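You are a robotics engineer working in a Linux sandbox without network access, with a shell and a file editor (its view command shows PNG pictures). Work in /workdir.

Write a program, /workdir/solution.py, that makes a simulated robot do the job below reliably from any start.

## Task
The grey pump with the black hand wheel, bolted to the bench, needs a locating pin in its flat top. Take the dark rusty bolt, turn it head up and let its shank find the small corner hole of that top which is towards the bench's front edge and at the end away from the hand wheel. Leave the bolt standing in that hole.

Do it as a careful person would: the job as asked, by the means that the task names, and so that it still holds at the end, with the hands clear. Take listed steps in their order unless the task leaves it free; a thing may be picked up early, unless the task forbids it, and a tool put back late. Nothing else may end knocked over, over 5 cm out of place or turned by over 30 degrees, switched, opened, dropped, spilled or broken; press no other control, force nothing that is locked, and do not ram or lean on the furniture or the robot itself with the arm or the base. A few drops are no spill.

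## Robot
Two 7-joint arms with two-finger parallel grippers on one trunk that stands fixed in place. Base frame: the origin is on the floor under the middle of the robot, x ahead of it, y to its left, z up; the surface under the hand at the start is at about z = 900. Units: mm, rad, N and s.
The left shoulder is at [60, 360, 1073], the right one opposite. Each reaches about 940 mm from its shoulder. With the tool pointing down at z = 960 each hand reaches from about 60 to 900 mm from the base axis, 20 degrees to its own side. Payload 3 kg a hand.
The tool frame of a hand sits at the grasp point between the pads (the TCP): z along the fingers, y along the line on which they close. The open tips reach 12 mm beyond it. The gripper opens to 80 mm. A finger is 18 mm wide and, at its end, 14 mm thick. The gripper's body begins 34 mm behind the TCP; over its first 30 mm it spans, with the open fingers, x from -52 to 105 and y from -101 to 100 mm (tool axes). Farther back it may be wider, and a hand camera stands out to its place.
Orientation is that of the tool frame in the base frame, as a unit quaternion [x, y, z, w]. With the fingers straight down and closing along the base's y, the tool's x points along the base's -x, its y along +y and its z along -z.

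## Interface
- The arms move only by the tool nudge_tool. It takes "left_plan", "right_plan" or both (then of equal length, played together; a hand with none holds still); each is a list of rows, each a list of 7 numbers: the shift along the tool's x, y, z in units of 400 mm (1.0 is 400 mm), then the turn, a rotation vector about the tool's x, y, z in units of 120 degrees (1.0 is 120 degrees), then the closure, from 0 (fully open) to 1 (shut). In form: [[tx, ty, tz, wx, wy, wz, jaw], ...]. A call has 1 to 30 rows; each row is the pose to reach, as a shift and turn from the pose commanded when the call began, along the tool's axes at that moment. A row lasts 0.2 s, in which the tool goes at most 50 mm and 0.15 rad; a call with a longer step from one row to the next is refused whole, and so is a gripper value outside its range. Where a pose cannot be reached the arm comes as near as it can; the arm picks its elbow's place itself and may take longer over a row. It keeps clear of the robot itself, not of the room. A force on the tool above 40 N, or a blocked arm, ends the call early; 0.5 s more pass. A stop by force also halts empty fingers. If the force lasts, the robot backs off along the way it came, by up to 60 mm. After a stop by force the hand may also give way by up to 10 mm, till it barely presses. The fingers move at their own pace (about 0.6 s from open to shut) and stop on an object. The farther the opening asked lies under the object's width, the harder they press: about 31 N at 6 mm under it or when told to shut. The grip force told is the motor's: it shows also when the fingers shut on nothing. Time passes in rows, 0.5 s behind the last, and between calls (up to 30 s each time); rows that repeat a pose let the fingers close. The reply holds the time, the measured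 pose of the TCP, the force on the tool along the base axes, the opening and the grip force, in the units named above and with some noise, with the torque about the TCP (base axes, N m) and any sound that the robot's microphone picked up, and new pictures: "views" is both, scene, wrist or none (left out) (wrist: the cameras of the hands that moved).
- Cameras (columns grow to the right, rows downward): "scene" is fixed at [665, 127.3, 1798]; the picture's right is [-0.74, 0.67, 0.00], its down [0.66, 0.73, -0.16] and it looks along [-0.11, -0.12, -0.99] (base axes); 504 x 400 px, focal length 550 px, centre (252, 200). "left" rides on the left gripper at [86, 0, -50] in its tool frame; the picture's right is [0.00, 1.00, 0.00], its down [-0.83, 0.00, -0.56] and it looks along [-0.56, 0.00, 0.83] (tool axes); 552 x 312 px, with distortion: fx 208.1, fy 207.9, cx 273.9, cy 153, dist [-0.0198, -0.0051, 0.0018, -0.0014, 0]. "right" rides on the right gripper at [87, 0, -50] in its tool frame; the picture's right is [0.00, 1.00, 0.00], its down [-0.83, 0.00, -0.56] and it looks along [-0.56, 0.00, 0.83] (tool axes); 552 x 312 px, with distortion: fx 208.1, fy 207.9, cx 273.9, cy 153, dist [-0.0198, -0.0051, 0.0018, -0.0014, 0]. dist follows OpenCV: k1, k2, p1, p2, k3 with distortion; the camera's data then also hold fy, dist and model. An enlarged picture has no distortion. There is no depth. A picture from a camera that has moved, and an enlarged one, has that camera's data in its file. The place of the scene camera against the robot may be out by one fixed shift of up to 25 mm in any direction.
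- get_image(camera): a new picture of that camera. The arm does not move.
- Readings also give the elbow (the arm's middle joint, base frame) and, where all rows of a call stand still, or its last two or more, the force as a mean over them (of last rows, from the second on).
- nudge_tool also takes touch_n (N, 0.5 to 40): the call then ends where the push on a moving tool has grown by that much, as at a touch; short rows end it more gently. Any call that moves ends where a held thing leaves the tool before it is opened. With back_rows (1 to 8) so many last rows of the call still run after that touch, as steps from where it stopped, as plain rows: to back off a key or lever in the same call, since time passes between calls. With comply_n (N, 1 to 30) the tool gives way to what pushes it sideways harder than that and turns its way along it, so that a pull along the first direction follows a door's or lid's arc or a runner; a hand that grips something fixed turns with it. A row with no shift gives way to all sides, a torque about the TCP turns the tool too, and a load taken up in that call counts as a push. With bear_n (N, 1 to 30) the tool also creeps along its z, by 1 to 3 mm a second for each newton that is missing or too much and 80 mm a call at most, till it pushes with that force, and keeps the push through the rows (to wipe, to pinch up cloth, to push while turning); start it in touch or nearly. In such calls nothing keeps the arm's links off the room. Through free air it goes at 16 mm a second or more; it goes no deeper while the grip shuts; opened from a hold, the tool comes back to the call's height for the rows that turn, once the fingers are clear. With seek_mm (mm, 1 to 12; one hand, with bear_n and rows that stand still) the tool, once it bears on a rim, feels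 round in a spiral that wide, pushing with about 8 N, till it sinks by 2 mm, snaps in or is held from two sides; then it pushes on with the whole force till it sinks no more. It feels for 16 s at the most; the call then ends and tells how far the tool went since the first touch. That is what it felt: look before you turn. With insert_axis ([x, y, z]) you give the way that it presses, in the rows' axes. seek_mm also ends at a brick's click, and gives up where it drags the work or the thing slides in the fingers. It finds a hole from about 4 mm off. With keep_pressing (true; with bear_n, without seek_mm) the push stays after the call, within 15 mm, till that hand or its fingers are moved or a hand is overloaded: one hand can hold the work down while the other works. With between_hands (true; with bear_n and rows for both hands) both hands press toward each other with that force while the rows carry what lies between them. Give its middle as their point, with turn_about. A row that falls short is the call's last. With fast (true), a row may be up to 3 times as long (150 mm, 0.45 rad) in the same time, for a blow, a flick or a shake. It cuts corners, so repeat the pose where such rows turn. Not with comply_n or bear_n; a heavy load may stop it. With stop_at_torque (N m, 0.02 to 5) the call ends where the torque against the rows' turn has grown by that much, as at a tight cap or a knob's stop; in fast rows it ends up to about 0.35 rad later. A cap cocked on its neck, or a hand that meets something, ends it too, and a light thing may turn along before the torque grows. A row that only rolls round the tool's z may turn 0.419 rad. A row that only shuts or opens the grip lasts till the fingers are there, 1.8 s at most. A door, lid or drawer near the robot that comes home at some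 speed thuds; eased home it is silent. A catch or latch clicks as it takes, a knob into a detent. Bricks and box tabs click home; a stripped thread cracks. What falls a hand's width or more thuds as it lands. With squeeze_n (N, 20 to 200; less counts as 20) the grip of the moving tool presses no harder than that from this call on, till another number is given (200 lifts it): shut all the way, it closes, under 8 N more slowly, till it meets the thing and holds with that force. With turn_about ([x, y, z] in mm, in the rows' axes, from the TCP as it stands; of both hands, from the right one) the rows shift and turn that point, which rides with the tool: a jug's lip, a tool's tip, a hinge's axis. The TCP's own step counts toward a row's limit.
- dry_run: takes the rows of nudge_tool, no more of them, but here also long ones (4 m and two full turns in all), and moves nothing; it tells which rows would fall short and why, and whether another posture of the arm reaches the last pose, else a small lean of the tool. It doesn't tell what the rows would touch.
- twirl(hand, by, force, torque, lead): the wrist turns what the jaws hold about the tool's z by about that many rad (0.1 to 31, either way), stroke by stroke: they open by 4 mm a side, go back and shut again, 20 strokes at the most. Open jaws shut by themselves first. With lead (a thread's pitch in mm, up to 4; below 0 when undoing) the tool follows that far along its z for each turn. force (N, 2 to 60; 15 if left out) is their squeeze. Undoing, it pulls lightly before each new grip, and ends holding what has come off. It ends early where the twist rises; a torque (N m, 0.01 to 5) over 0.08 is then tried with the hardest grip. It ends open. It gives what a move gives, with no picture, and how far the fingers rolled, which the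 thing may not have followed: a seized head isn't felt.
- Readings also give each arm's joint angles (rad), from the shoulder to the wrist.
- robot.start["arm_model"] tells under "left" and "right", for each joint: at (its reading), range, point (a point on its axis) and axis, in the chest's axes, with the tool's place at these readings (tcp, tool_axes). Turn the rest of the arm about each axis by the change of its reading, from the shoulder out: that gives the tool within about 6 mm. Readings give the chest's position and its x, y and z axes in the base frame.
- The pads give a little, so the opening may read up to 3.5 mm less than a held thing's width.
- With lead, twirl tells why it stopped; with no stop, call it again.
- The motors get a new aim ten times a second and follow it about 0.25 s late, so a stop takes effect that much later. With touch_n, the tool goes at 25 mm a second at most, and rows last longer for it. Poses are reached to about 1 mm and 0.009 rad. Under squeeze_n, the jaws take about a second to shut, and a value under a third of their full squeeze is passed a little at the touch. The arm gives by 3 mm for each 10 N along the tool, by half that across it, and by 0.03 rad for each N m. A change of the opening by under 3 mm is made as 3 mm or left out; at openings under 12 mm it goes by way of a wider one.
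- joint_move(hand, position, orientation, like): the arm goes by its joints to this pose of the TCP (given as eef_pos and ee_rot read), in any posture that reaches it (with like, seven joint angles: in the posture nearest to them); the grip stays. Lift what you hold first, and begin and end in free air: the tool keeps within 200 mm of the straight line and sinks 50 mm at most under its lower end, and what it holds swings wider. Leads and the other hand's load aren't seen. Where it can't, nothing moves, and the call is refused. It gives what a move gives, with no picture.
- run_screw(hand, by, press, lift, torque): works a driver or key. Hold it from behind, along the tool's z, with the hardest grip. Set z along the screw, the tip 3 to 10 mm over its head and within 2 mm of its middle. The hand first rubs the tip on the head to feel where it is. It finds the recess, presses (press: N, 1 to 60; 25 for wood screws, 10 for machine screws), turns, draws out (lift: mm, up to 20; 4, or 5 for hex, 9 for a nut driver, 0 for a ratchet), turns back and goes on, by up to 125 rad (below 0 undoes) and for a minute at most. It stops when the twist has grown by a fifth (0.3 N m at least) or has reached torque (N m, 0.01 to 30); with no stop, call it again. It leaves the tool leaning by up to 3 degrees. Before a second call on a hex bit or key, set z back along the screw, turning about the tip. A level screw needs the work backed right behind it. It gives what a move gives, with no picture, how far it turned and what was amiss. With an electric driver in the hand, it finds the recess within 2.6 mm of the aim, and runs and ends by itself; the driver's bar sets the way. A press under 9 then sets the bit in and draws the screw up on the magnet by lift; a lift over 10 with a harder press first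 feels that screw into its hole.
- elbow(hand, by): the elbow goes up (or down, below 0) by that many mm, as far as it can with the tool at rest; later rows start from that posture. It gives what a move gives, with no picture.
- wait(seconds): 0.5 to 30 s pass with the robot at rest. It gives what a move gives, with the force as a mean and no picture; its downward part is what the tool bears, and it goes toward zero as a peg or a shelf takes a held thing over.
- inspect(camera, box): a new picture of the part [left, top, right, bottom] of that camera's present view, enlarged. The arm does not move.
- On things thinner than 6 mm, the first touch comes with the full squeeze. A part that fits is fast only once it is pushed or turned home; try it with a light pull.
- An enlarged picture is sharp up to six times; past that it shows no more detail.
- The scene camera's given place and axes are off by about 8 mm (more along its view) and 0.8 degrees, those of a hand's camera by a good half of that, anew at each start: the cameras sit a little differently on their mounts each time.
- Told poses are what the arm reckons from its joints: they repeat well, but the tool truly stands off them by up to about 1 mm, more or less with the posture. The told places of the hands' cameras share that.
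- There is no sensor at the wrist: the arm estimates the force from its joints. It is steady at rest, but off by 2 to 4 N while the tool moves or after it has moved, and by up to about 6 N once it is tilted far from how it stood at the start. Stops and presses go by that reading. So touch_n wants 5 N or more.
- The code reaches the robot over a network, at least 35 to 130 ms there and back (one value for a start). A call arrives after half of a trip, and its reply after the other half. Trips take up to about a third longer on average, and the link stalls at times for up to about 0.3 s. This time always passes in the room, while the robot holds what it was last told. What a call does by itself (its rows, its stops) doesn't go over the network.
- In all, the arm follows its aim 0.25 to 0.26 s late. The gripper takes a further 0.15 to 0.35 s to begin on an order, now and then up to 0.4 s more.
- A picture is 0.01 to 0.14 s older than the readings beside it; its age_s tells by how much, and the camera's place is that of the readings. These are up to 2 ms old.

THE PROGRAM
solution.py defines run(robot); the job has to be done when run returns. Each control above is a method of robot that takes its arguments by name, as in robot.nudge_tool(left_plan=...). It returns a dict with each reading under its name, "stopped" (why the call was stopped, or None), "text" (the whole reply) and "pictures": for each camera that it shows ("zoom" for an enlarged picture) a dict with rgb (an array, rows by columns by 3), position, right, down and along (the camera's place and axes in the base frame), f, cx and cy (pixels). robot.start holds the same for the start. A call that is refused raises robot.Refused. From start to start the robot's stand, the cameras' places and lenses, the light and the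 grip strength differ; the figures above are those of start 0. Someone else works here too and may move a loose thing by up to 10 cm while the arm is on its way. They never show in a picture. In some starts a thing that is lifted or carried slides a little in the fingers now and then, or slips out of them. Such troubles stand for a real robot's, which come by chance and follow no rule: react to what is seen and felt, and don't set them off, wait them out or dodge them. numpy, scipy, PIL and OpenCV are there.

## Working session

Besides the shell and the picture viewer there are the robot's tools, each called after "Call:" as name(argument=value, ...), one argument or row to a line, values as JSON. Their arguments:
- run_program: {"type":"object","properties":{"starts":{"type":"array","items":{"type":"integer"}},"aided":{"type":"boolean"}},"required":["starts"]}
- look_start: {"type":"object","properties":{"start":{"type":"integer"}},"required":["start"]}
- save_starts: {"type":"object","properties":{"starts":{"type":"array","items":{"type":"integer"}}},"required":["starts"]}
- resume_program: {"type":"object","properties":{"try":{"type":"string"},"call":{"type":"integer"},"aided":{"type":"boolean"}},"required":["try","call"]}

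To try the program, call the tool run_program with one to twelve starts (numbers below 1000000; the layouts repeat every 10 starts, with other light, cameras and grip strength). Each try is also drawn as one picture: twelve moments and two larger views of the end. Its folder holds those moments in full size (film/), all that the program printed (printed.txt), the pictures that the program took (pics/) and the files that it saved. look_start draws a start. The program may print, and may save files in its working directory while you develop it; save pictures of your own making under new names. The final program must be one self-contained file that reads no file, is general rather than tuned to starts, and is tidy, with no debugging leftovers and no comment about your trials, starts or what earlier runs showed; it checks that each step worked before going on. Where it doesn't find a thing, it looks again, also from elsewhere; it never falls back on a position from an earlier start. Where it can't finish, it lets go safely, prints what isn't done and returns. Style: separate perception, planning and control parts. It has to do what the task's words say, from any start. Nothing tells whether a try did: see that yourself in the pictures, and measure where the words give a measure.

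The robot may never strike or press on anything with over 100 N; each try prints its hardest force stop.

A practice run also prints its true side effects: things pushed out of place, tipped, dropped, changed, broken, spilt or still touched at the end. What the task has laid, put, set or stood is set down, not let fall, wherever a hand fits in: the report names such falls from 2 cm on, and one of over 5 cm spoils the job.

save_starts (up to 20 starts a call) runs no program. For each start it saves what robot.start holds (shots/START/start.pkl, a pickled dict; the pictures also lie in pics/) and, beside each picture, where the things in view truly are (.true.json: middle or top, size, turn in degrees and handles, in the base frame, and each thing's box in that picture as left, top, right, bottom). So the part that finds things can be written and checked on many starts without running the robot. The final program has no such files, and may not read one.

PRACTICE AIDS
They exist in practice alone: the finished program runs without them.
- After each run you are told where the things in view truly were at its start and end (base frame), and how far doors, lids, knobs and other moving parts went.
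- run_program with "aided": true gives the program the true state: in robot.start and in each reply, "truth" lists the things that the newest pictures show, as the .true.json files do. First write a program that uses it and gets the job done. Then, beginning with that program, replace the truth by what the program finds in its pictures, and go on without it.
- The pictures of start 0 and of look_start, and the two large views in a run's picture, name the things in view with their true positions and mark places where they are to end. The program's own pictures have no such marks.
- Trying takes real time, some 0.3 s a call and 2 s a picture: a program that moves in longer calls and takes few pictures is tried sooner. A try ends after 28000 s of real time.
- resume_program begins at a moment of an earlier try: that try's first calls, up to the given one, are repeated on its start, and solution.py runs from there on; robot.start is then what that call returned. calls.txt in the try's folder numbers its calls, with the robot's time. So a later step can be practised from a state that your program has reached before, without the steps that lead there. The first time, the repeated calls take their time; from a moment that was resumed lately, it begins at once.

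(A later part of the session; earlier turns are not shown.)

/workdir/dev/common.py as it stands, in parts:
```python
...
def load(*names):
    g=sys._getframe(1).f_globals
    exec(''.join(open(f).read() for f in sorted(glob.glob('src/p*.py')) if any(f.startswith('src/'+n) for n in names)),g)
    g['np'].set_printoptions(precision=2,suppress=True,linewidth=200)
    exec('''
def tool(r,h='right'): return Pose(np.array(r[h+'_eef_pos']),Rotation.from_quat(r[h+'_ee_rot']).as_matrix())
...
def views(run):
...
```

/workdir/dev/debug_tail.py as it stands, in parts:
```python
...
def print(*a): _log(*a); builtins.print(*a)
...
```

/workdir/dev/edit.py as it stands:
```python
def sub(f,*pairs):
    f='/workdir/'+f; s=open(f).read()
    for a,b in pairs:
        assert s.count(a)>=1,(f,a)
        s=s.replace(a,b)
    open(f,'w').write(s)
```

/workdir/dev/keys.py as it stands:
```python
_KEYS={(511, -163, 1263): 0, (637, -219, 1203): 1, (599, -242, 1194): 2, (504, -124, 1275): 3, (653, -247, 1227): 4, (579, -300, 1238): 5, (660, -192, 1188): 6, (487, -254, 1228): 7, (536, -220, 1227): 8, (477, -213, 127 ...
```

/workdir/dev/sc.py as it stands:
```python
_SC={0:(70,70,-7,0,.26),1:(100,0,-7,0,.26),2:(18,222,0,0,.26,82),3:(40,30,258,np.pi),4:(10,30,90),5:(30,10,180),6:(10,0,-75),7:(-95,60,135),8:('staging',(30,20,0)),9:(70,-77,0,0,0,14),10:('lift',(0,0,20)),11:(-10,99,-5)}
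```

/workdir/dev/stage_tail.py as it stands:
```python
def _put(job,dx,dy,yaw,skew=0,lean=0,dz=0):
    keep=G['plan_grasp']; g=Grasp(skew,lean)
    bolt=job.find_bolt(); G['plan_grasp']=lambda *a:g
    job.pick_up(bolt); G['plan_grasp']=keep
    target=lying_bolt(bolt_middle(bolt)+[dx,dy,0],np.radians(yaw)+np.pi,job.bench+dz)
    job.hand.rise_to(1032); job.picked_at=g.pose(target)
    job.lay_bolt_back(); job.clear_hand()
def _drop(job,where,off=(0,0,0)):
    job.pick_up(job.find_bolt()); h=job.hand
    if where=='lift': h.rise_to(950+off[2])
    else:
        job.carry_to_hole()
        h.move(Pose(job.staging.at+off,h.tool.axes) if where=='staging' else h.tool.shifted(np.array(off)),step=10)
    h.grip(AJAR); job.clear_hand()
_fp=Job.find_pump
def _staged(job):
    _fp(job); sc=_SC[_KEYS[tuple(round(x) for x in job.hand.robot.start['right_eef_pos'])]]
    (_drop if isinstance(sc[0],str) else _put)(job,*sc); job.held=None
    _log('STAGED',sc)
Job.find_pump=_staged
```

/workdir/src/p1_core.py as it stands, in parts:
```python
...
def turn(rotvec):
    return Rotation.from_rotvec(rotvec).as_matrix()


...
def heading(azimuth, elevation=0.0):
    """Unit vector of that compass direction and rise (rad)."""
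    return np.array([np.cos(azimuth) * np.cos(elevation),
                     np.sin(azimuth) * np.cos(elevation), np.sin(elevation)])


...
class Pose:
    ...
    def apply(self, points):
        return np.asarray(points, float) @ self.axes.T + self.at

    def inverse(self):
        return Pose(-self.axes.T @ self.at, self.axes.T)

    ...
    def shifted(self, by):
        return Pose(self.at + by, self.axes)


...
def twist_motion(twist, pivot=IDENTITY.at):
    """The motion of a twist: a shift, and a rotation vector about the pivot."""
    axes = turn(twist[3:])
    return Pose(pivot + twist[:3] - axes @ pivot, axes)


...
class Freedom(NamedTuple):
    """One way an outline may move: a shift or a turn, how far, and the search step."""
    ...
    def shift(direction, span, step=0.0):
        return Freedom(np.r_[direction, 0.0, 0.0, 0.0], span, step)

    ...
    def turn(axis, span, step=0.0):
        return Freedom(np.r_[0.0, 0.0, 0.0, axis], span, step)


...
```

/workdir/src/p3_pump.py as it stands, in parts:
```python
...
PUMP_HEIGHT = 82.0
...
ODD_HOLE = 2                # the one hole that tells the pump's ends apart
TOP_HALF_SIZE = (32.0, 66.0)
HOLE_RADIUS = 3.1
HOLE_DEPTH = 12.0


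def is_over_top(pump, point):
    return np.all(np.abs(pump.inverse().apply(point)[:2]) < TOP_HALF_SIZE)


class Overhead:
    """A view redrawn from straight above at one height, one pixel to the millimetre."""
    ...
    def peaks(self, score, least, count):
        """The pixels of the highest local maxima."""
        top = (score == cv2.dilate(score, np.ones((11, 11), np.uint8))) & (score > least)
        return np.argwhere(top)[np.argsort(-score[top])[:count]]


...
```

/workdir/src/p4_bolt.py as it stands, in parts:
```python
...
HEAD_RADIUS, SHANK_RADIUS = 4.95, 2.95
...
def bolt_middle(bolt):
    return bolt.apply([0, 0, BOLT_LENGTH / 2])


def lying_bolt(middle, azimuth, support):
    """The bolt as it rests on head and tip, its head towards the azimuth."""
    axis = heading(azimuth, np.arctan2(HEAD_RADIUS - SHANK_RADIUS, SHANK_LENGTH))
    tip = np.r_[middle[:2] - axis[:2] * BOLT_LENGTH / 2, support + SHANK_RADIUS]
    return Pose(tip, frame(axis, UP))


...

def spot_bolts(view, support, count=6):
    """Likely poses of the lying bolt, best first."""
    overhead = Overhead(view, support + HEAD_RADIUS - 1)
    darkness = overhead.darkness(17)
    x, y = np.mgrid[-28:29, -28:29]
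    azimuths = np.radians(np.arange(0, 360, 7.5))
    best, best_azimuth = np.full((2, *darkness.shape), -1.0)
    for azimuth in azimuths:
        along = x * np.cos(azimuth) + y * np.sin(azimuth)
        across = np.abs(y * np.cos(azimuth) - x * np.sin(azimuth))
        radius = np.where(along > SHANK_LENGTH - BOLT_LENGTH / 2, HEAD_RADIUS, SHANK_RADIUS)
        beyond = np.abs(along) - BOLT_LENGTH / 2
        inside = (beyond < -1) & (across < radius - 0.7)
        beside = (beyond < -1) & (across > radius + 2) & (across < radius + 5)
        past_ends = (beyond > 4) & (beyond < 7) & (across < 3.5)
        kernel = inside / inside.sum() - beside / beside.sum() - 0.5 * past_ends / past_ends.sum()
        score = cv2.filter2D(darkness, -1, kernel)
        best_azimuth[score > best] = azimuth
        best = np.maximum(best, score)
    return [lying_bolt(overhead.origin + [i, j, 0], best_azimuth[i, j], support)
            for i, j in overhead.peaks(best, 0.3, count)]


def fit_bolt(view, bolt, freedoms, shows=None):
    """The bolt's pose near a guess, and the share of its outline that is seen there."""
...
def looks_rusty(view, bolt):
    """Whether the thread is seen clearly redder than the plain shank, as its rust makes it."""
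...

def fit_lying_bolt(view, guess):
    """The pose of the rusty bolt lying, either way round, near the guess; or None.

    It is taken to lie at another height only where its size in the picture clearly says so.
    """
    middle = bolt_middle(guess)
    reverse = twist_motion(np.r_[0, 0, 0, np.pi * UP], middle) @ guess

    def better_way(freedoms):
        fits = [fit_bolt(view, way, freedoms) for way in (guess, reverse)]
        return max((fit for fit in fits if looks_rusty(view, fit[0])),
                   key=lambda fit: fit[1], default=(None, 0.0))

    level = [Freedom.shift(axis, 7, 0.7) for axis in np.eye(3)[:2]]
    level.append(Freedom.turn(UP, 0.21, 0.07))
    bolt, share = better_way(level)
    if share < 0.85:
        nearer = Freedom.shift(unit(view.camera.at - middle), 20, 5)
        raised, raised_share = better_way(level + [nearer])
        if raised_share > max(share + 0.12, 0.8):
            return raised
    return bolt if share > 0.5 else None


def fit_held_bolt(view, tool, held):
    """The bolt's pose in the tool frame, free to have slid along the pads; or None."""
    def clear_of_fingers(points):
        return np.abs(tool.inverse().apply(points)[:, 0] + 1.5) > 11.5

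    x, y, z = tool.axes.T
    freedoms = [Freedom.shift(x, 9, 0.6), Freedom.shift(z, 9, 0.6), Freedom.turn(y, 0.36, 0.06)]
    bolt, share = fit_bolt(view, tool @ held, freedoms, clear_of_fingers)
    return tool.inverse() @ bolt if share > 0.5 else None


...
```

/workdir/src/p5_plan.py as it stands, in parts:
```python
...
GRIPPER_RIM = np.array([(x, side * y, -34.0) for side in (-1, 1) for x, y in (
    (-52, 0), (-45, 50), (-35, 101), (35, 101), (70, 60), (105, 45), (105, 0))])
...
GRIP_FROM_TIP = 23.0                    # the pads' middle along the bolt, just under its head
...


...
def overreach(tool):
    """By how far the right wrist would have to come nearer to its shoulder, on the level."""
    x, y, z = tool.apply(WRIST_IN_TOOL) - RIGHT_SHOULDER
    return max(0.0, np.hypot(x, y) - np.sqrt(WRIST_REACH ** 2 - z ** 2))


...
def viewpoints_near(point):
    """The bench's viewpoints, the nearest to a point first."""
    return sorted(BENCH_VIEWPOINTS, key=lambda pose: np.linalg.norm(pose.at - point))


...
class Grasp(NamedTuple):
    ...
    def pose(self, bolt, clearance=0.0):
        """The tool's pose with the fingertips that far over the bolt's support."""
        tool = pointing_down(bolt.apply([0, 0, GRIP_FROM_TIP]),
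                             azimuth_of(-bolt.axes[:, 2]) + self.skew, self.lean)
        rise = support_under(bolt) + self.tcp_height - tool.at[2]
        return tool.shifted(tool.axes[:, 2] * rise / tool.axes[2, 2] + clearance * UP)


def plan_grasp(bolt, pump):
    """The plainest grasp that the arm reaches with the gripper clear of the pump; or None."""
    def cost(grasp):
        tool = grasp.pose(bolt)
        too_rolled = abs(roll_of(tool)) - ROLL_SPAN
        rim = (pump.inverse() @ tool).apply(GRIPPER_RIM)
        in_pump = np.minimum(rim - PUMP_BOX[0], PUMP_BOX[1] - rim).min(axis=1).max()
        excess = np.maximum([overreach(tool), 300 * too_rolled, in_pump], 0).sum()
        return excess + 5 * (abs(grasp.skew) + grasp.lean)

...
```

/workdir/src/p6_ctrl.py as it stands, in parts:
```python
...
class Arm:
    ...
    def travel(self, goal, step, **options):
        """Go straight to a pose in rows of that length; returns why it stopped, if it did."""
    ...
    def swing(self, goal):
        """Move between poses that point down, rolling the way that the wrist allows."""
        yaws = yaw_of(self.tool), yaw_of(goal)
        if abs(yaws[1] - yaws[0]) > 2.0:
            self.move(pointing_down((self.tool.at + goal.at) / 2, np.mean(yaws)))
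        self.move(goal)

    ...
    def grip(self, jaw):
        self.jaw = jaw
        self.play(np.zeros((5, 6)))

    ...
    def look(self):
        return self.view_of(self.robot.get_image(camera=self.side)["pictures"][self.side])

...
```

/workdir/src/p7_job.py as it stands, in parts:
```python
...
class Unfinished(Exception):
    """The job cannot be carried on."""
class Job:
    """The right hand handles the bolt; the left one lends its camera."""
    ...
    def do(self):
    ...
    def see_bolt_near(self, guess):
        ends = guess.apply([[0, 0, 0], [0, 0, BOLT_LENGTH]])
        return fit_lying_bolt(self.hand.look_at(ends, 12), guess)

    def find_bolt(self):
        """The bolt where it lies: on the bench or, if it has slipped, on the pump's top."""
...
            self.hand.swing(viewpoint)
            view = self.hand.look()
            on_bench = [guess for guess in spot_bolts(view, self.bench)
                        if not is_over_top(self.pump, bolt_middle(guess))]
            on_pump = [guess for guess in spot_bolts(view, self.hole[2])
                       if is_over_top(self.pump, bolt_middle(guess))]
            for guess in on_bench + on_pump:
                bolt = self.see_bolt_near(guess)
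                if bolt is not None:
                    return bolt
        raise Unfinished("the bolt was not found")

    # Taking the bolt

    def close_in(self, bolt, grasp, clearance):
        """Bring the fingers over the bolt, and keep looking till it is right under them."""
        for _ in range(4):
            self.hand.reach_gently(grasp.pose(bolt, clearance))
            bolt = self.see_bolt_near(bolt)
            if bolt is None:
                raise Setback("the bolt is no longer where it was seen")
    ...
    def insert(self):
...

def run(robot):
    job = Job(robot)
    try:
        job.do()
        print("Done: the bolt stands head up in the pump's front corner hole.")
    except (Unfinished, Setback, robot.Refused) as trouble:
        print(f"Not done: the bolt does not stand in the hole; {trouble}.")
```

View /tmp/a.png

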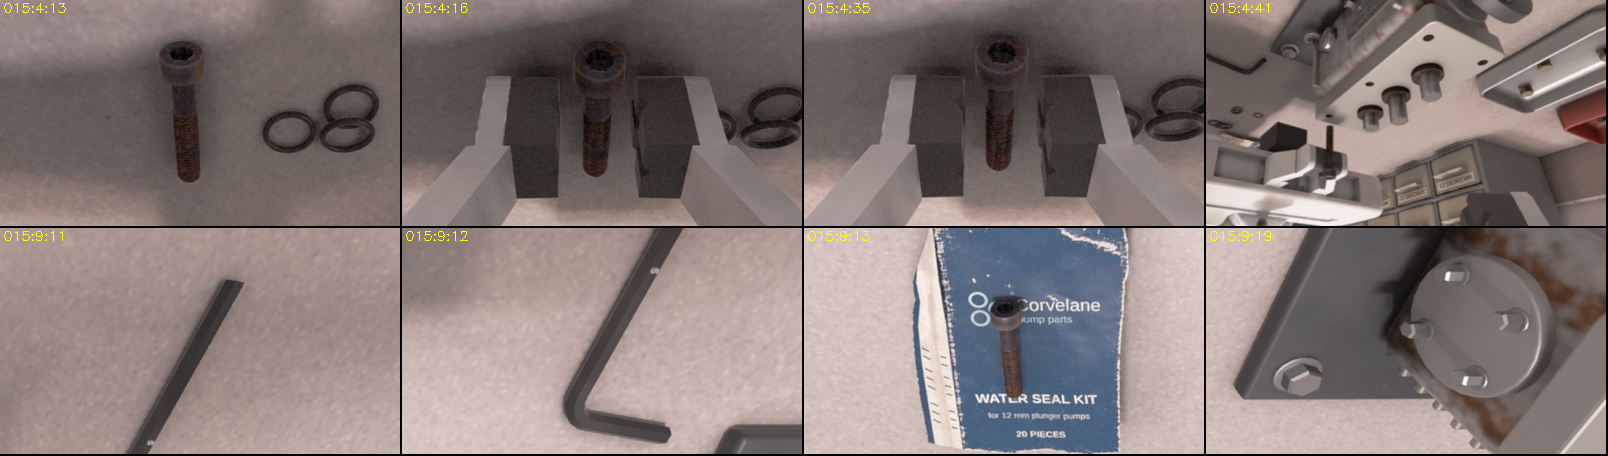

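```bash
cd /workdir; python - <<'E'
import sys; sys.path.insert(0,'dev')
from edit import sub
s=open('src/p4_bolt.py').read()
a=s.index("def fit_lying_bolt"); b=s.index("def fit_held_bolt")
s=s[:a]+'''def fit_lying_bolt(view, guess):
    """The pose of the rusty bolt lying, either way round, near the guess; or None."""
    freedoms = [Freedom.shift(axis, 7, 0.7) for axis in np.eye(3)[:2]]
    freedoms.append(Freedom.turn(UP, 0.21, 0.07))
    reverse = twist_motion(np.r_[0, 0, 0, np.pi * UP], bolt_middle(guess)) @ guess
    fits = [fit_bolt(view, way, freedoms) for way in (guess, reverse)]
    for bolt, share in sorted(fits, key=lambda fit: -fit[1]):
        if share > 0.5 and looks_rusty(view, bolt):
            return bolt
    return None


'''+s[b:]
open('src/p4_bolt.py','w').write(s)
sub('src/p4_bolt.py',
('''def spot_bolts(view, support, count=6):
    """Likely poses of the lying bolt, best first."""
    overhead = Overhead(view, support + HEAD_RADIUS - 1)
''','''def spot_bolts(view, bench, pump):
    """Likely poses of the bolt on the bench, best first; what shows on the pump is left out."""
    overhead = Overhead(view, bench + HEAD_RADIUS - 1)
'''),
('''    return [lying_bolt(overhead.origin + [i, j, 0], best_azimuth[i, j], support)
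            for i, j in overhead.peaks(best, 0.3, count)]
''','''    guesses = [lying_bolt(overhead.origin + [i, j, 0], best_azimuth[i, j], bench)
               for i, j in overhead.peaks(best, 0.3, 10)]
    return [guess for guess in guesses
            if depth_in_pump(pump, np.linspace(view.camera.at, bolt_middle(guess))) < 0]
'''))
sub('src/p3_pump.py',
("TOP_HALF_SIZE = (32.0, 66.0)\n",""),
("HOLE_DEPTH = 12.0\n","HOLE_DEPTH = 12.0\nPUMP_BOX = np.array([(-45.0, -85.0, -PUMP_HEIGHT), (45.0, 115.0, 5.0)])\n"),
('''def is_over_top(pump, point):
    return np.all(np.abs(pump.inverse().apply(point)[:2]) < TOP_HALF_SIZE)
''','''def depth_in_pump(pump, points):
    """How deep the deepest of the points lies in a box round the pump; below 0 if none does."""
    local = pump.inverse().apply(points)
    return np.minimum(local - PUMP_BOX[0], PUMP_BOX[1] - local).min(axis=1).max()
'''))
sub('src/p5_plan.py',
("PUMP_BOX = np.array([(-45.0, -85.0, -PUMP_HEIGHT), (45.0, 115.0, 5.0)])\n",""),
('''        rim = (pump.inverse() @ tool).apply(GRIPPER_RIM)
        in_pump = np.minimum(rim - PUMP_BOX[0], PUMP_BOX[1] - rim).min(axis=1).max()
''','''        in_pump = depth_in_pump(pump, tool.apply(GRIPPER_RIM))
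'''))
s=open('src/p7_job.py').read()
a=s.index("    def find_bolt(self):"); b=s.index("    # Taking the bolt")
s=s[:a]+'''    def find_bolt(self):
        for viewpoint in viewpoints_near(self.staging.at):
            self.hand.swing(viewpoint)
            for guess in spot_bolts(self.hand.look(), self.bench, self.pump):
                bolt = self.see_bolt_near(guess)
                if bolt is not None:
                    return bolt
        raise Unfinished("the bolt was not found on the bench")

'''+s[b:]
a=s.index("def run(robot):")
s=s[:a].rstrip('\n')+'''

    def give_up(self):
        """If the hand is still shut, set its load down on whatever lies under it."""
        hand = self.hand
        if hand.jaw == SHUT:
            above = hand.tool
            hand.travel(above.shifted((self.bench - above.at[2]) * UP), step=4, touch_n=6)
            hand.grip(OPEN)
            hand.travel(above, step=25)


def run(robot):
    job = Job(robot)
    try:
        job.do()
    except (Unfinished, Setback, robot.Refused) as trouble:
        print(f"Not done: the bolt is not known to stand in the hole, as {trouble}.")
        job.give_up()
    else:
        print("Done: the bolt stands head up in the pump's front corner hole.")
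'''
open('src/p7_job.py','w').write(s)
E
cat > dev/t11.py <<'E'
import sys; sys.path.insert(0,'dev')
from common import *
load('p0','p1','p2','p3','p4','p5')
V=views('runs/012_start39'); pumpA=V[12].pump
for name,off in (('A',(0,0)),('B',(50,-50)),('C',(0,-50))):
    pump=pumpA.shifted(np.r_[off,0]); b0=np.array([716,-65,0])+np.r_[off,0]
    rng=np.random.default_rng(0)
    for spread in (0.3,np.pi):
        n=bad=0; ov=[];ip=[]
        for _ in range(400):
            d=100*np.sqrt(rng.random())*heading(rng.uniform(0,7))
            b=lying_bolt(b0+d,np.radians(173)+rng.uniform(-spread,spread),900); g=plan_grasp(b,pump); n+=1
            if g is None: bad+=1
            else: T=g.pose(b); ov.append(overreach(T)); ip.append(depth_in_pump(pump,T.apply(GRIPPER_RIM)))
        print(name,round(spread,1),'none',bad/n,'over>15',np.mean(np.array(ov)>15),'in pump>5',np.mean(np.array(ip)>5))
E
python dev/t11.py
```

```text
A 0.3 none 0.0 over>15 0.0 in pump>5 0.0
A 3.1 none 0.005 over>15 0.022613065326633167 in pump>5 0.002512562814070352
B 0.3 none 0.0 over>15 0.0 in pump>5 0.0
B 3.1 none 0.0625 over>15 0.06933333333333333 in pump>5 0.0026666666666666666
C 0.3 none 0.0 over>15 0.0 in pump>5 0.0
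C 3.1 none 0.0 over>15 0.005 in pump>5 0.0025
```

```bash
cd /workdir && cat build.sh && wc -l src/*.py && cat src/p0*.py src/p1*.py src/p2*.py
```

```text
#!/bin/bash
cd /workdir; cat src/p*.py > solution.py; [ -n "$1" ] && cat dev/debug_tail.py >> solution.py
[ "$1" = stage ] && cat dev/keys.py dev/sc.py dev/stage_tail.py >> solution.py
python -c "import solution"; rm -rf __pycache__; wc -l solution.py
    8 src/p0_head.py
  216 src/p1_core.py
   33 src/p2_mount.py
   90 src/p3_pump.py
  154 src/p4_bolt.py
  129 src/p5_plan.py
  125 src/p6_ctrl.py
  268 src/p7_job.py
 1023 total
from dataclasses import dataclass
from typing import NamedTuple

import cv2
import numpy as np
from scipy.ndimage import gaussian_filter1d
from scipy.spatial.transform import Rotation

# ------------------------------------------------------------------ geometry

UP = np.array([0.0, 0.0, 1.0])


def unit(v):
    v = np.asarray(v, float)
    return v / np.linalg.norm(v, axis=-1, keepdims=True)


def dot(a, b):
    return np.sum(a * b, axis=-1)


def turn(rotvec):
    return Rotation.from_rotvec(rotvec).as_matrix()


def angle_between(a, b):
    return float(np.arccos(np.clip(unit(a) @ unit(b), -1.0, 1.0)))


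def heading(azimuth, elevation=0.0):
    """Unit vector of that compass direction and rise (rad)."""
    return np.array([np.cos(azimuth) * np.cos(elevation),
                     np.sin(azimuth) * np.cos(elevation), np.sin(elevation)])


def azimuth_of(direction):
    return np.arctan2(direction[1], direction[0])


def frame(z, x_hint):
    """Axes (as columns) with the given z, and x as near to the hint as can be."""
    z = unit(z)
    x = unit(np.asarray(x_hint, float) - z * (z @ x_hint))
    return np.column_stack([x, np.cross(z, x), z])


@dataclass
class Pose:
    """A place and its axes (columns); also serves as a rigid motion."""
    at: np.ndarray
    axes: np.ndarray

    def apply(self, points):
        return np.asarray(points, float) @ self.axes.T + self.at

    def inverse(self):
        return Pose(-self.axes.T @ self.at, self.axes.T)

    def __matmul__(self, other):
        axes = self.axes @ other.axes
        return Pose(self.apply(other.at), frame(axes[:, 2], axes[:, 0]))

    def shifted(self, by):
        return Pose(self.at + by, self.axes)


IDENTITY = Pose(np.zeros(3), np.eye(3))


def twist_motion(twist, pivot=IDENTITY.at):
    """The motion of a twist: a shift, and a rotation vector about the pivot."""
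    axes = turn(twist[3:])
    return Pose(pivot + twist[:3] - axes @ pivot, axes)


def twist_between(start, goal):
    """The twist, in the axes of the start, that leads to the goal."""
    way = start.inverse() @ goal
    return np.r_[way.at, Rotation.from_matrix(way.axes).as_rotvec()]


# ------------------------------------------------- perception: edge fitting

class View:
    """A picture, with the told camera pose set right by a mounting correction."""

    def __init__(self, picture, mount=IDENTITY):
        axes = frame(picture["along"], picture["right"])
        self.camera = Pose(np.asarray(picture["position"], float), axes) @ mount
        self.focal = np.array([picture["f"], picture.get("fy", picture["f"])])
        self.centre = np.array([picture["cx"], picture["cy"]])
        self.dist = picture.get("dist")
        self.rgb = np.asarray(picture["rgb"], np.float32)
        self.grey = cv2.GaussianBlur(self.rgb.mean(axis=2), (0, 0), 0.7)

    def project(self, points):
        local = (points - self.camera.at) @ self.camera.axes
        xy = local[..., :2] / np.maximum(local[..., 2:], 1.0)
        if self.dist is not None:
            k1, k2, p1, p2 = self.dist[:4]
            x, y = np.moveaxis(np.clip(xy, -1.8, 1.8), -1, 0)
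            r2 = x * x + y * y
            gain = 1 + k1 * r2 + k2 * r2 * r2
            xy = np.stack([x * gain + 2 * p1 * x * y + p2 * (r2 + 2 * x * x),
                           y * gain + 2 * p2 * x * y + p1 * (r2 + 2 * y * y)], axis=-1)
        return xy * self.focal + self.centre

    def sample(self, points, image=None):
        """What is seen at a 2-D array of points; NaN outside the picture."""
        pixels = self.project(points).astype(np.float32)
        return cv2.remap(self.grey if image is None else image, pixels, None,
                         cv2.INTER_LINEAR, borderValue=(np.nan,) * 3)

    def pixel_size(self, point):
        return (point - self.camera.at) @ self.camera.axes[:, 2] / self.focal[0]


@dataclass
class Outline:
    """Points on the edge of something dark, with normals towards the lighter side."""
    points: np.ndarray
    normals: np.ndarray

    @staticmethod
    def seen_from(eye, points, tangents, outward):
        normals = unit(np.cross(tangents, points - eye))
        return Outline(points, normals * np.sign(dot(normals, outward))[:, None])

    @staticmethod
    def line(eye, start, end, outward, spacing=0.7):
        count = max(2, int(np.linalg.norm(end - start) / spacing))
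        return Outline.seen_from(eye, np.linspace(start, end, count), end - start, outward)

    @staticmethod
    def arc(eye, centre, u, v, angles, bulge=0.0):
        cos, sin = np.cos(angles)[:, None], np.sin(angles)[:, None]
        radial = cos * u + sin * v
        return Outline.seen_from(eye, centre + radial, cos * v - sin * u, unit(radial) + bulge)

    @staticmethod
    def joined(parts):
        return Outline(np.vstack([p.points for p in parts]),
                       np.vstack([p.normals for p in parts]))

    def only(self, chosen):
        return Outline(self.points[chosen], self.normals[chosen])

    def moved(self, motion):
        return Outline(motion.apply(self.points), self.normals @ motion.axes.T)


class Freedom(NamedTuple):
    """One way an outline may move: a shift or a turn, how far, and the search step."""
    twist: np.ndarray
    span: float
    step: float

    @staticmethod
    def shift(direction, span, step=0.0):
        return Freedom(np.r_[direction, 0.0, 0.0, 0.0], span, step)

    @staticmethod
    def turn(axis, span, step=0.0):
        return Freedom(np.r_[0.0, 0.0, 0.0, axis], span, step)


def contrast(dark, light):
    return np.nan_to_num((light - dark) / (light + dark + 8.0))


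def coarse_search(view, outline, pivot, freedoms, gap):
    """The amounts of the freedoms at which the outline best parts dark from light."""
    grids = [np.linspace(-f.span, f.span, 2 * round(f.span / f.step) + 1) if f.step else [0.0]
             for f in freedoms]
    amounts = np.stack(np.meshgrid(*grids), axis=-1).reshape(-1, len(freedoms))
    twists = amounts @ np.array([f.twist for f in freedoms])
    scores = []
    for chunk in np.array_split(twists, len(twists) // 2000 + 1):
        turns = turn(chunk[:, 3:]).transpose(0, 2, 1)
        dark, light = (
            view.sample((outline.points + side * gap * outline.normals - pivot) @ turns
                        + pivot + chunk[:, None, :3]) for side in (-1, 1))
        scores.append(np.clip(contrast(dark, light), -0.1, 0.3).mean(axis=1))
    return amounts[np.argmax(np.concatenate(scores))]


def find_edges(view, outline, reach):
    """Offset along each normal to the steepest rise in brightness, and its contrast."""
    step = view.pixel_size(outline.points.mean(axis=0)) / 5
    inner, margin = int(reach / step) + 2, 15
    offsets = np.arange(-inner - margin, inner + margin + 1) * step
    profiles = view.sample(outline.points[:, None] + offsets[:, None] * outline.normals[:, None])
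    slopes = np.nan_to_num(gaussian_filter1d(profiles, 3.5, axis=1, order=1))
    best = np.argmax(slopes[:, margin:-margin], axis=1) + margin
    rows = np.arange(len(best))
    return offsets[best], contrast(profiles[rows, best - 11], profiles[rows, best + 11])


def align(view, outline, pivot, freedoms, gap=0.8):
    """Move an outline onto the picture's edges.

    Returns the motion and each point's distance from an edge (infinite where none is).
    """
    basis = np.array([f.twist for f in freedoms])
    spans = np.array([f.span for f in freedoms])
    amounts = coarse_search(view, outline, pivot, freedoms, gap)
    tolerance = max(0.25, 1.2 * view.pixel_size(pivot))
    for reach in (1.5 * gap, 1.2 * gap, gap, gap, gap):
        twist = amounts @ basis
        moved = outline.moved(twist_motion(twist, pivot))
        offsets, strength = find_edges(view, moved, reach)
        lever = np.cross(moved.points - pivot - twist[:3], moved.normals)
        slope = np.hstack([moved.normals, lever]) @ basis.T
        change = np.zeros(len(freedoms))
        for _ in range(6):
            misfit = (offsets - slope @ change) / tolerance
            weights = np.clip(strength / 0.15, 0, 1) / (1 + misfit ** 2) ** 2 / tolerance ** 2
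            normal = (slope.T * weights) @ slope + np.diag(4 / spans ** 2)
            change = np.linalg.solve(normal, slope.T @ (weights * offsets)
                                     - 4 * amounts / spans ** 2)
        amounts = amounts + change
    distances = np.where(strength > 0.05, np.abs(offsets - slope @ change), np.inf)
    return twist_motion(amounts @ basis, pivot), distances


# ------------------------------------- perception: a hand camera's mounting

# Edges of one finger pad that the hand's own camera sees against the room, as start,
# end and outward direction in the tool frame; y counts from the pad's gripping face.
PAD_EDGES = np.array([
    [(7.3, 0.5, 11.0), (7.3, 7.3, 11.0), (1, 0, 1)],
    [(9.0, 9.5, -4.6), (9.0, 9.5, 7.0), (0, 1, 0)],
    [(-8.0, 8.74, -5.26), (8.0, 8.74, -5.26), (0, 1, 0)],
    [(-9.0, 1.0, -5.26), (-9.0, 6.0, -5.26), (-1, 0, 0)],
    [(-9.0, 0.26, -4.8), (-9.0, 0.26, -1.5), (0, -1, 0)],
    [(-9.0, 0.32, 5.5), (-9.0, 0.32, 8.0), (0, -1, 0)]])


def camera_correction(view, motion):
    """The change of the camera's pose that explains a seeming motion of known things."""
    return view.camera.inverse() @ motion.inverse() @ view.camera


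def fit_mount(view, tool, opening):
    """How a hand camera sits off its told pose, from where it sees its own pads."""
    parts = []
    for mirror in ([1, 1, 1], [1, -1, 1]):
        for start, end, outward in PAD_EDGES:
            ends = tool.apply((np.array([start, end]) + [0, opening / 2, 0]) * mirror)
            parts.append(Outline.line(view.camera.at, *ends, tool.axes @ (outward * mirror)))
    sight = frame(tool.at - view.camera.at, tool.axes[:, 0]).T
    freedoms = [Freedom.shift(axis, span, step)
                for axis, span, step in zip(sight, (16, 16, 24), (0.8, 0.8, 2.0))]
    freedoms += [Freedom.turn(axis, 0.02) for axis in sight]
    motion, distances = align(view, Outline.joined(parts), tool.at, freedoms)
    return camera_correction(view, motion) if np.mean(distances < 0.25) > 0.8 else None
```

```bash
cd /workdir && cat src/p3*.py src/p4*.py
```

```text
# ------------------------------------------------------ perception: the pump

# The pump's frame lies in its flat top: x across it, y towards the hand wheel.
PUMP_HEIGHT = 82.0
HOLES = np.array([(-22, -54, 0), (22, -54, 0), (-22, 0, 0), (-22, 54, 0), (22, 54, 0)], float)
FAR_FROM_WHEEL = [0, 1]
ODD_HOLE = 2                # the one hole that tells the pump's ends apart
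HOLE_RADIUS = 3.1
HOLE_DEPTH = 12.0
PUMP_BOX = np.array([(-45.0, -85.0, -PUMP_HEIGHT), (45.0, 115.0, 5.0)])


def depth_in_pump(pump, points):
    """How deep the deepest of the points lies in a box round the pump; below 0 if none does."""
    local = pump.inverse().apply(points)
    return np.minimum(local - PUMP_BOX[0], PUMP_BOX[1] - local).min(axis=1).max()


class Overhead:
    """A view redrawn from straight above at one height, one pixel to the millimetre."""

    def __init__(self, view, height, reach=330):
        self.origin = np.r_[view.camera.at[:2].round() + [100 - reach, -reach], height]
        x, y = np.mgrid[:2 * reach, :2 * reach]
        grey = view.sample(self.origin + np.dstack([x, y, np.zeros_like(x)]))
        self.seen = np.isfinite(grey)
        self.grey = np.nan_to_num(grey)

    def darkness(self, width):
        """0 to 1: how much darker than its surroundings a thing under that width is."""
        disc = cv2.getStructuringElement(cv2.MORPH_ELLIPSE, (width, width))
        around = cv2.morphologyEx(self.grey, cv2.MORPH_CLOSE, disc)
        return np.clip(4 * contrast(self.grey, around), 0, 1) * self.seen

    def peaks(self, score, least, count):
        """The pixels of the highest local maxima."""
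        top = (score == cv2.dilate(score, np.ones((11, 11), np.uint8))) & (score > least)
        return np.argwhere(top)[np.argsort(-score[top])[:count]]


def spot_pump(view, bench):
    """Rough poses of the pump, best first, from dark dots in the pattern of its holes."""
    overhead = Overhead(view, bench + PUMP_HEIGHT)
    radius = np.hypot(*np.mgrid[-8:9, -8:9])
    inside, around = radius < 2.5, (radius > 5) & (radius < 7.5)
    score = cv2.filter2D(overhead.darkness(13), -1,
                         inside / inside.sum() - 2 * around / around.sum())
    dots = overhead.peaks(score, 0.1, 200) @ [1, 1j]
    nearby = cv2.dilate(np.clip(score, 0, 0.4), np.ones((5, 5), np.uint8))
    pattern = HOLES @ [1, 1j, 0]
    spans = (dots[None, :] - dots[:, None]) / (pattern[3] - pattern[0])
    found = []
    for i, j in np.argwhere(np.abs(np.abs(spans) - 1) < 0.12):
        middle = dots[i] - pattern[0] * spans[i, j]
        holes = middle + pattern * spans[i, j]
        pixels = np.clip(np.rint([holes.real, holes.imag]).astype(int), 0, len(score) - 1)
        seen = overhead.origin + [middle.real, middle.imag, 0]
        at = view.camera.at + (seen - view.camera.at) / abs(spans[i, j])
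        found.append((np.sqrt(nearby[tuple(pixels)]).mean(),
                      Pose(at, turn(np.angle(spans[i, j]) * UP))))
    return [pose for match, pose in sorted(found, key=lambda f: -f[0])[:3] if match > 0.35]


def fit_holes(view, pump, freedoms):
    """The motion that lays the pump's holes on those seen, and which of them are seen."""
    u, v = HOLE_RADIUS * pump.axes.T[:2]
    angles = np.linspace(0, 2 * np.pi, 24, endpoint=False)
    rims = [Outline.arc(view.camera.at, hole, u, v, angles) for hole in pump.apply(HOLES)]
    motion, distances = align(view, Outline.joined(rims), pump.at, freedoms)
    return motion, np.mean(distances.reshape(len(rims), -1) < 0.4, axis=1) > 0.7


def fit_pump(view, guess):
    """The exact pose of the pump near a guess, or None."""
    sight = frame(guess.at - view.camera.at, guess.axes[:, 0]).T
    freedoms = [Freedom.shift(axis, span, step)
                for axis, span, step in zip(sight, (8, 8, 16), (1, 1, 4))]
    motion, seen = fit_holes(view, guess, freedoms + [Freedom.turn(UP, 0.06, 0.02)])
    return motion @ guess if seen[ODD_HOLE] and seen.sum() >= 4 else None


def register_to_pump(view, pump, span):
    """The mounting correction by which a view sees the holes at the pump's; or None."""
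    sight = frame(pump.at - view.camera.at, UP).T
    freedoms = [Freedom.shift(axis, span, step) for axis, step in zip(sight, (0.8, 0.8, 4))]
    freedoms += [Freedom.turn(axis, 0.02) for axis in sight]
    motion, seen = fit_holes(view, pump, freedoms)
    return camera_correction(view, motion) if seen.sum() >= 3 else None


# ------------------------------------------------------ perception: the bolt

# The bolt's frame sits at its tip, with z pointing to the head.
BOLT_LENGTH, SHANK_LENGTH = 40.0, 34.0
HEAD_RADIUS, SHANK_RADIUS = 4.95, 2.95
BOLT_CYLINDERS = ((0.0, SHANK_LENGTH, SHANK_RADIUS), (SHANK_LENGTH, BOLT_LENGTH, HEAD_RADIUS))
CHAMFER = 0.3
THREAD, PLAIN_SHANK = (3.0, 17.0), (24.0, 33.0)     # stretches along z


def bolt_middle(bolt):
    return bolt.apply([0, 0, BOLT_LENGTH / 2])


def lying_bolt(middle, azimuth, support):
    """The bolt as it rests on head and tip, its head towards the azimuth."""
    axis = heading(azimuth, np.arctan2(HEAD_RADIUS - SHANK_RADIUS, SHANK_LENGTH))
    tip = np.r_[middle[:2] - axis[:2] * BOLT_LENGTH / 2, support + SHANK_RADIUS]
    return Pose(tip, frame(axis, UP))


def support_under(bolt):
    return bolt.at[2] - SHANK_RADIUS


def rested_on(bolt, support):
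    return bolt.shifted((support - support_under(bolt)) * UP)


def behind_cylinder(eye, points, low, high, radius):
    """Whether the lines of sight to these points cross a cylinder about the z axis."""
    rays = points - eye
    ends = np.sort((np.array([low, high]) - eye[2]) / (rays[:, 2:] + 1e-9), axis=1)
    nearest = np.clip(-(rays[:, :2] @ eye[:2]) / dot(rays[:, :2], rays[:, :2]), *ends.T)
    return np.linalg.norm(eye[:2] + nearest[:, None] * rays[:, :2], axis=1) < radius


def bolt_outline(view, bolt, shows=None):
    """The bolt's silhouette; shows(points) may leave out what is covered."""
    eye = bolt.inverse().apply(view.camera.at)
    facing = azimuth_of(eye)
    parts = []
    for (low, high, radius), other in zip(BOLT_CYLINDERS, BOLT_CYLINDERS[::-1]):
        half = np.arccos(radius / max(np.hypot(*eye[:2]), 2 * radius))
        edges = []
        for out in (heading(facing - half), heading(facing + half)):
            edges.append(Outline.line(eye, radius * out + (low + 0.8) * UP,
                                      radius * out + (high - 0.8) * UP, out, spacing=0.9))
        for level, sign in ((low + CHAMFER, -1), (high - CHAMFER, 1)):
            far_side = sign * (eye[2] - level) > 0
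            angles = facing + np.pi * far_side + np.linspace(-1.2, 1.2, 16)
            edges.append(Outline.arc(eye, level * UP, *radius * np.eye(3)[:2], angles, sign * UP))
        part = Outline.joined(edges)
        wide = np.add(other, (-0.6, 0.6, 0.6))
        parts.append(part.only(~behind_cylinder(eye, part.points, *wide)))
    outline = Outline.joined(parts).moved(bolt)
    return outline if shows is None else outline.only(shows(outline.points))


def spot_bolts(view, bench, pump):
    """Likely poses of the bolt on the bench, best first; what shows on the pump is left out."""
    overhead = Overhead(view, bench + HEAD_RADIUS - 1)
    darkness = overhead.darkness(17)
    x, y = np.mgrid[-28:29, -28:29]
    azimuths = np.radians(np.arange(0, 360, 7.5))
    best, best_azimuth = np.full((2, *darkness.shape), -1.0)
    for azimuth in azimuths:
        along = x * np.cos(azimuth) + y * np.sin(azimuth)
        across = np.abs(y * np.cos(azimuth) - x * np.sin(azimuth))
        radius = np.where(along > SHANK_LENGTH - BOLT_LENGTH / 2, HEAD_RADIUS, SHANK_RADIUS)
        beyond = np.abs(along) - BOLT_LENGTH / 2
        inside = (beyond < -1) & (across < radius - 0.7)
        beside = (beyond < -1) & (across > radius + 2) & (across < radius + 5)
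        past_ends = (beyond > 4) & (beyond < 7) & (across < 3.5)
        kernel = inside / inside.sum() - beside / beside.sum() - 0.5 * past_ends / past_ends.sum()
        score = cv2.filter2D(darkness, -1, kernel)
        best_azimuth[score > best] = azimuth
        best = np.maximum(best, score)
    guesses = [lying_bolt(overhead.origin + [i, j, 0], best_azimuth[i, j], bench)
               for i, j in overhead.peaks(best, 0.3, 10)]
    return [guess for guess in guesses
            if depth_in_pump(pump, np.linspace(view.camera.at, bolt_middle(guess))) < 0]


def fit_bolt(view, bolt, freedoms, shows=None):
    """The bolt's pose near a guess, and the share of its outline that is seen there."""
    for _ in range(2):
        outline = bolt_outline(view, bolt, shows)
        motion, distances = align(view, outline, bolt_middle(bolt), freedoms)
        bolt = motion @ bolt
        freedoms = [f._replace(step=0.0) for f in freedoms]
    return bolt, np.mean(distances < 0.6)


def looks_rusty(view, bolt):
    """Whether the thread is seen clearly redder than the plain shank, as its rust makes it."""
    facing = azimuth_of(bolt.inverse().apply(view.camera.at))
    girth = np.array([SHANK_RADIUS * heading(facing + a) for a in np.linspace(-0.7, 0.7, 7)])

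    def redness(stretch):
        patch = girth + np.linspace(*stretch, 24)[:, None, None] * UP
        red, _, blue = np.nan_to_num(view.sample(bolt.apply(patch), view.rgb)).mean(axis=(0, 1))
        return np.log((red + 2) / (blue + 2))

    return redness(THREAD) - redness(PLAIN_SHANK) > 0.13


def fit_lying_bolt(view, guess):
    """The pose of the rusty bolt lying, either way round, near the guess; or None."""
    freedoms = [Freedom.shift(axis, 7, 0.7) for axis in np.eye(3)[:2]]
    freedoms.append(Freedom.turn(UP, 0.21, 0.07))
    reverse = twist_motion(np.r_[0, 0, 0, np.pi * UP], bolt_middle(guess)) @ guess
    fits = [fit_bolt(view, way, freedoms) for way in (guess, reverse)]
    for bolt, share in sorted(fits, key=lambda fit: -fit[1]):
        if share > 0.5 and looks_rusty(view, bolt):
            return bolt
    return None


def fit_held_bolt(view, tool, held):
    """The bolt's pose in the tool frame, free to have slid along the pads; or None."""
    def clear_of_fingers(points):
        return np.abs(tool.inverse().apply(points)[:, 0] + 1.5) > 11.5

    x, y, z = tool.axes.T
    freedoms = [Freedom.shift(x, 9, 0.6), Freedom.shift(z, 9, 0.6), Freedom.turn(y, 0.36, 0.06)]
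    bolt, share = fit_bolt(view, tool @ held, freedoms, clear_of_fingers)
    return tool.inverse() @ bolt if share > 0.5 else None


def triangulate(sightings):
    """The point seen by several cameras, each sighting an eye and a point on its line of sight.

    Only the bearings set its place; also returns by how much the heights disagree.
    """
    eyes, points = np.array(sightings).transpose(1, 0, 2)
    rays = points - eyes
    across = unit(np.cross(rays, UP))[:, :2]
    place = np.linalg.lstsq(across, dot(across, points[:, :2]), rcond=None)[0]
    reach = dot(place - eyes[:, :2], rays[:, :2]) / dot(rays[:, :2], rays[:, :2])
    heights = eyes[:, 2] + reach * rays[:, 2]
    return np.r_[place, heights.mean()], np.ptp(heights)


def stands_in_hole(view, hole):
    """Whether the bolt is seen upright in the hole, sunk to its bottom."""
    seated = Pose(hole - HOLE_DEPTH * UP, np.eye(3))
    across = unit(np.cross(hole - view.camera.at, UP))
    freedoms = [Freedom.shift(across, 4, 0.5), Freedom.shift(UP, 14, 0.5),
                Freedom.turn(np.cross(across, UP), 0.1)]
    bolt, share = fit_bolt(view, seated, freedoms, lambda points: points[:, 2] > hole[2] + 2)
    return share > 0.6 and np.linalg.norm(bolt.at - seated.at) < 2.5
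```

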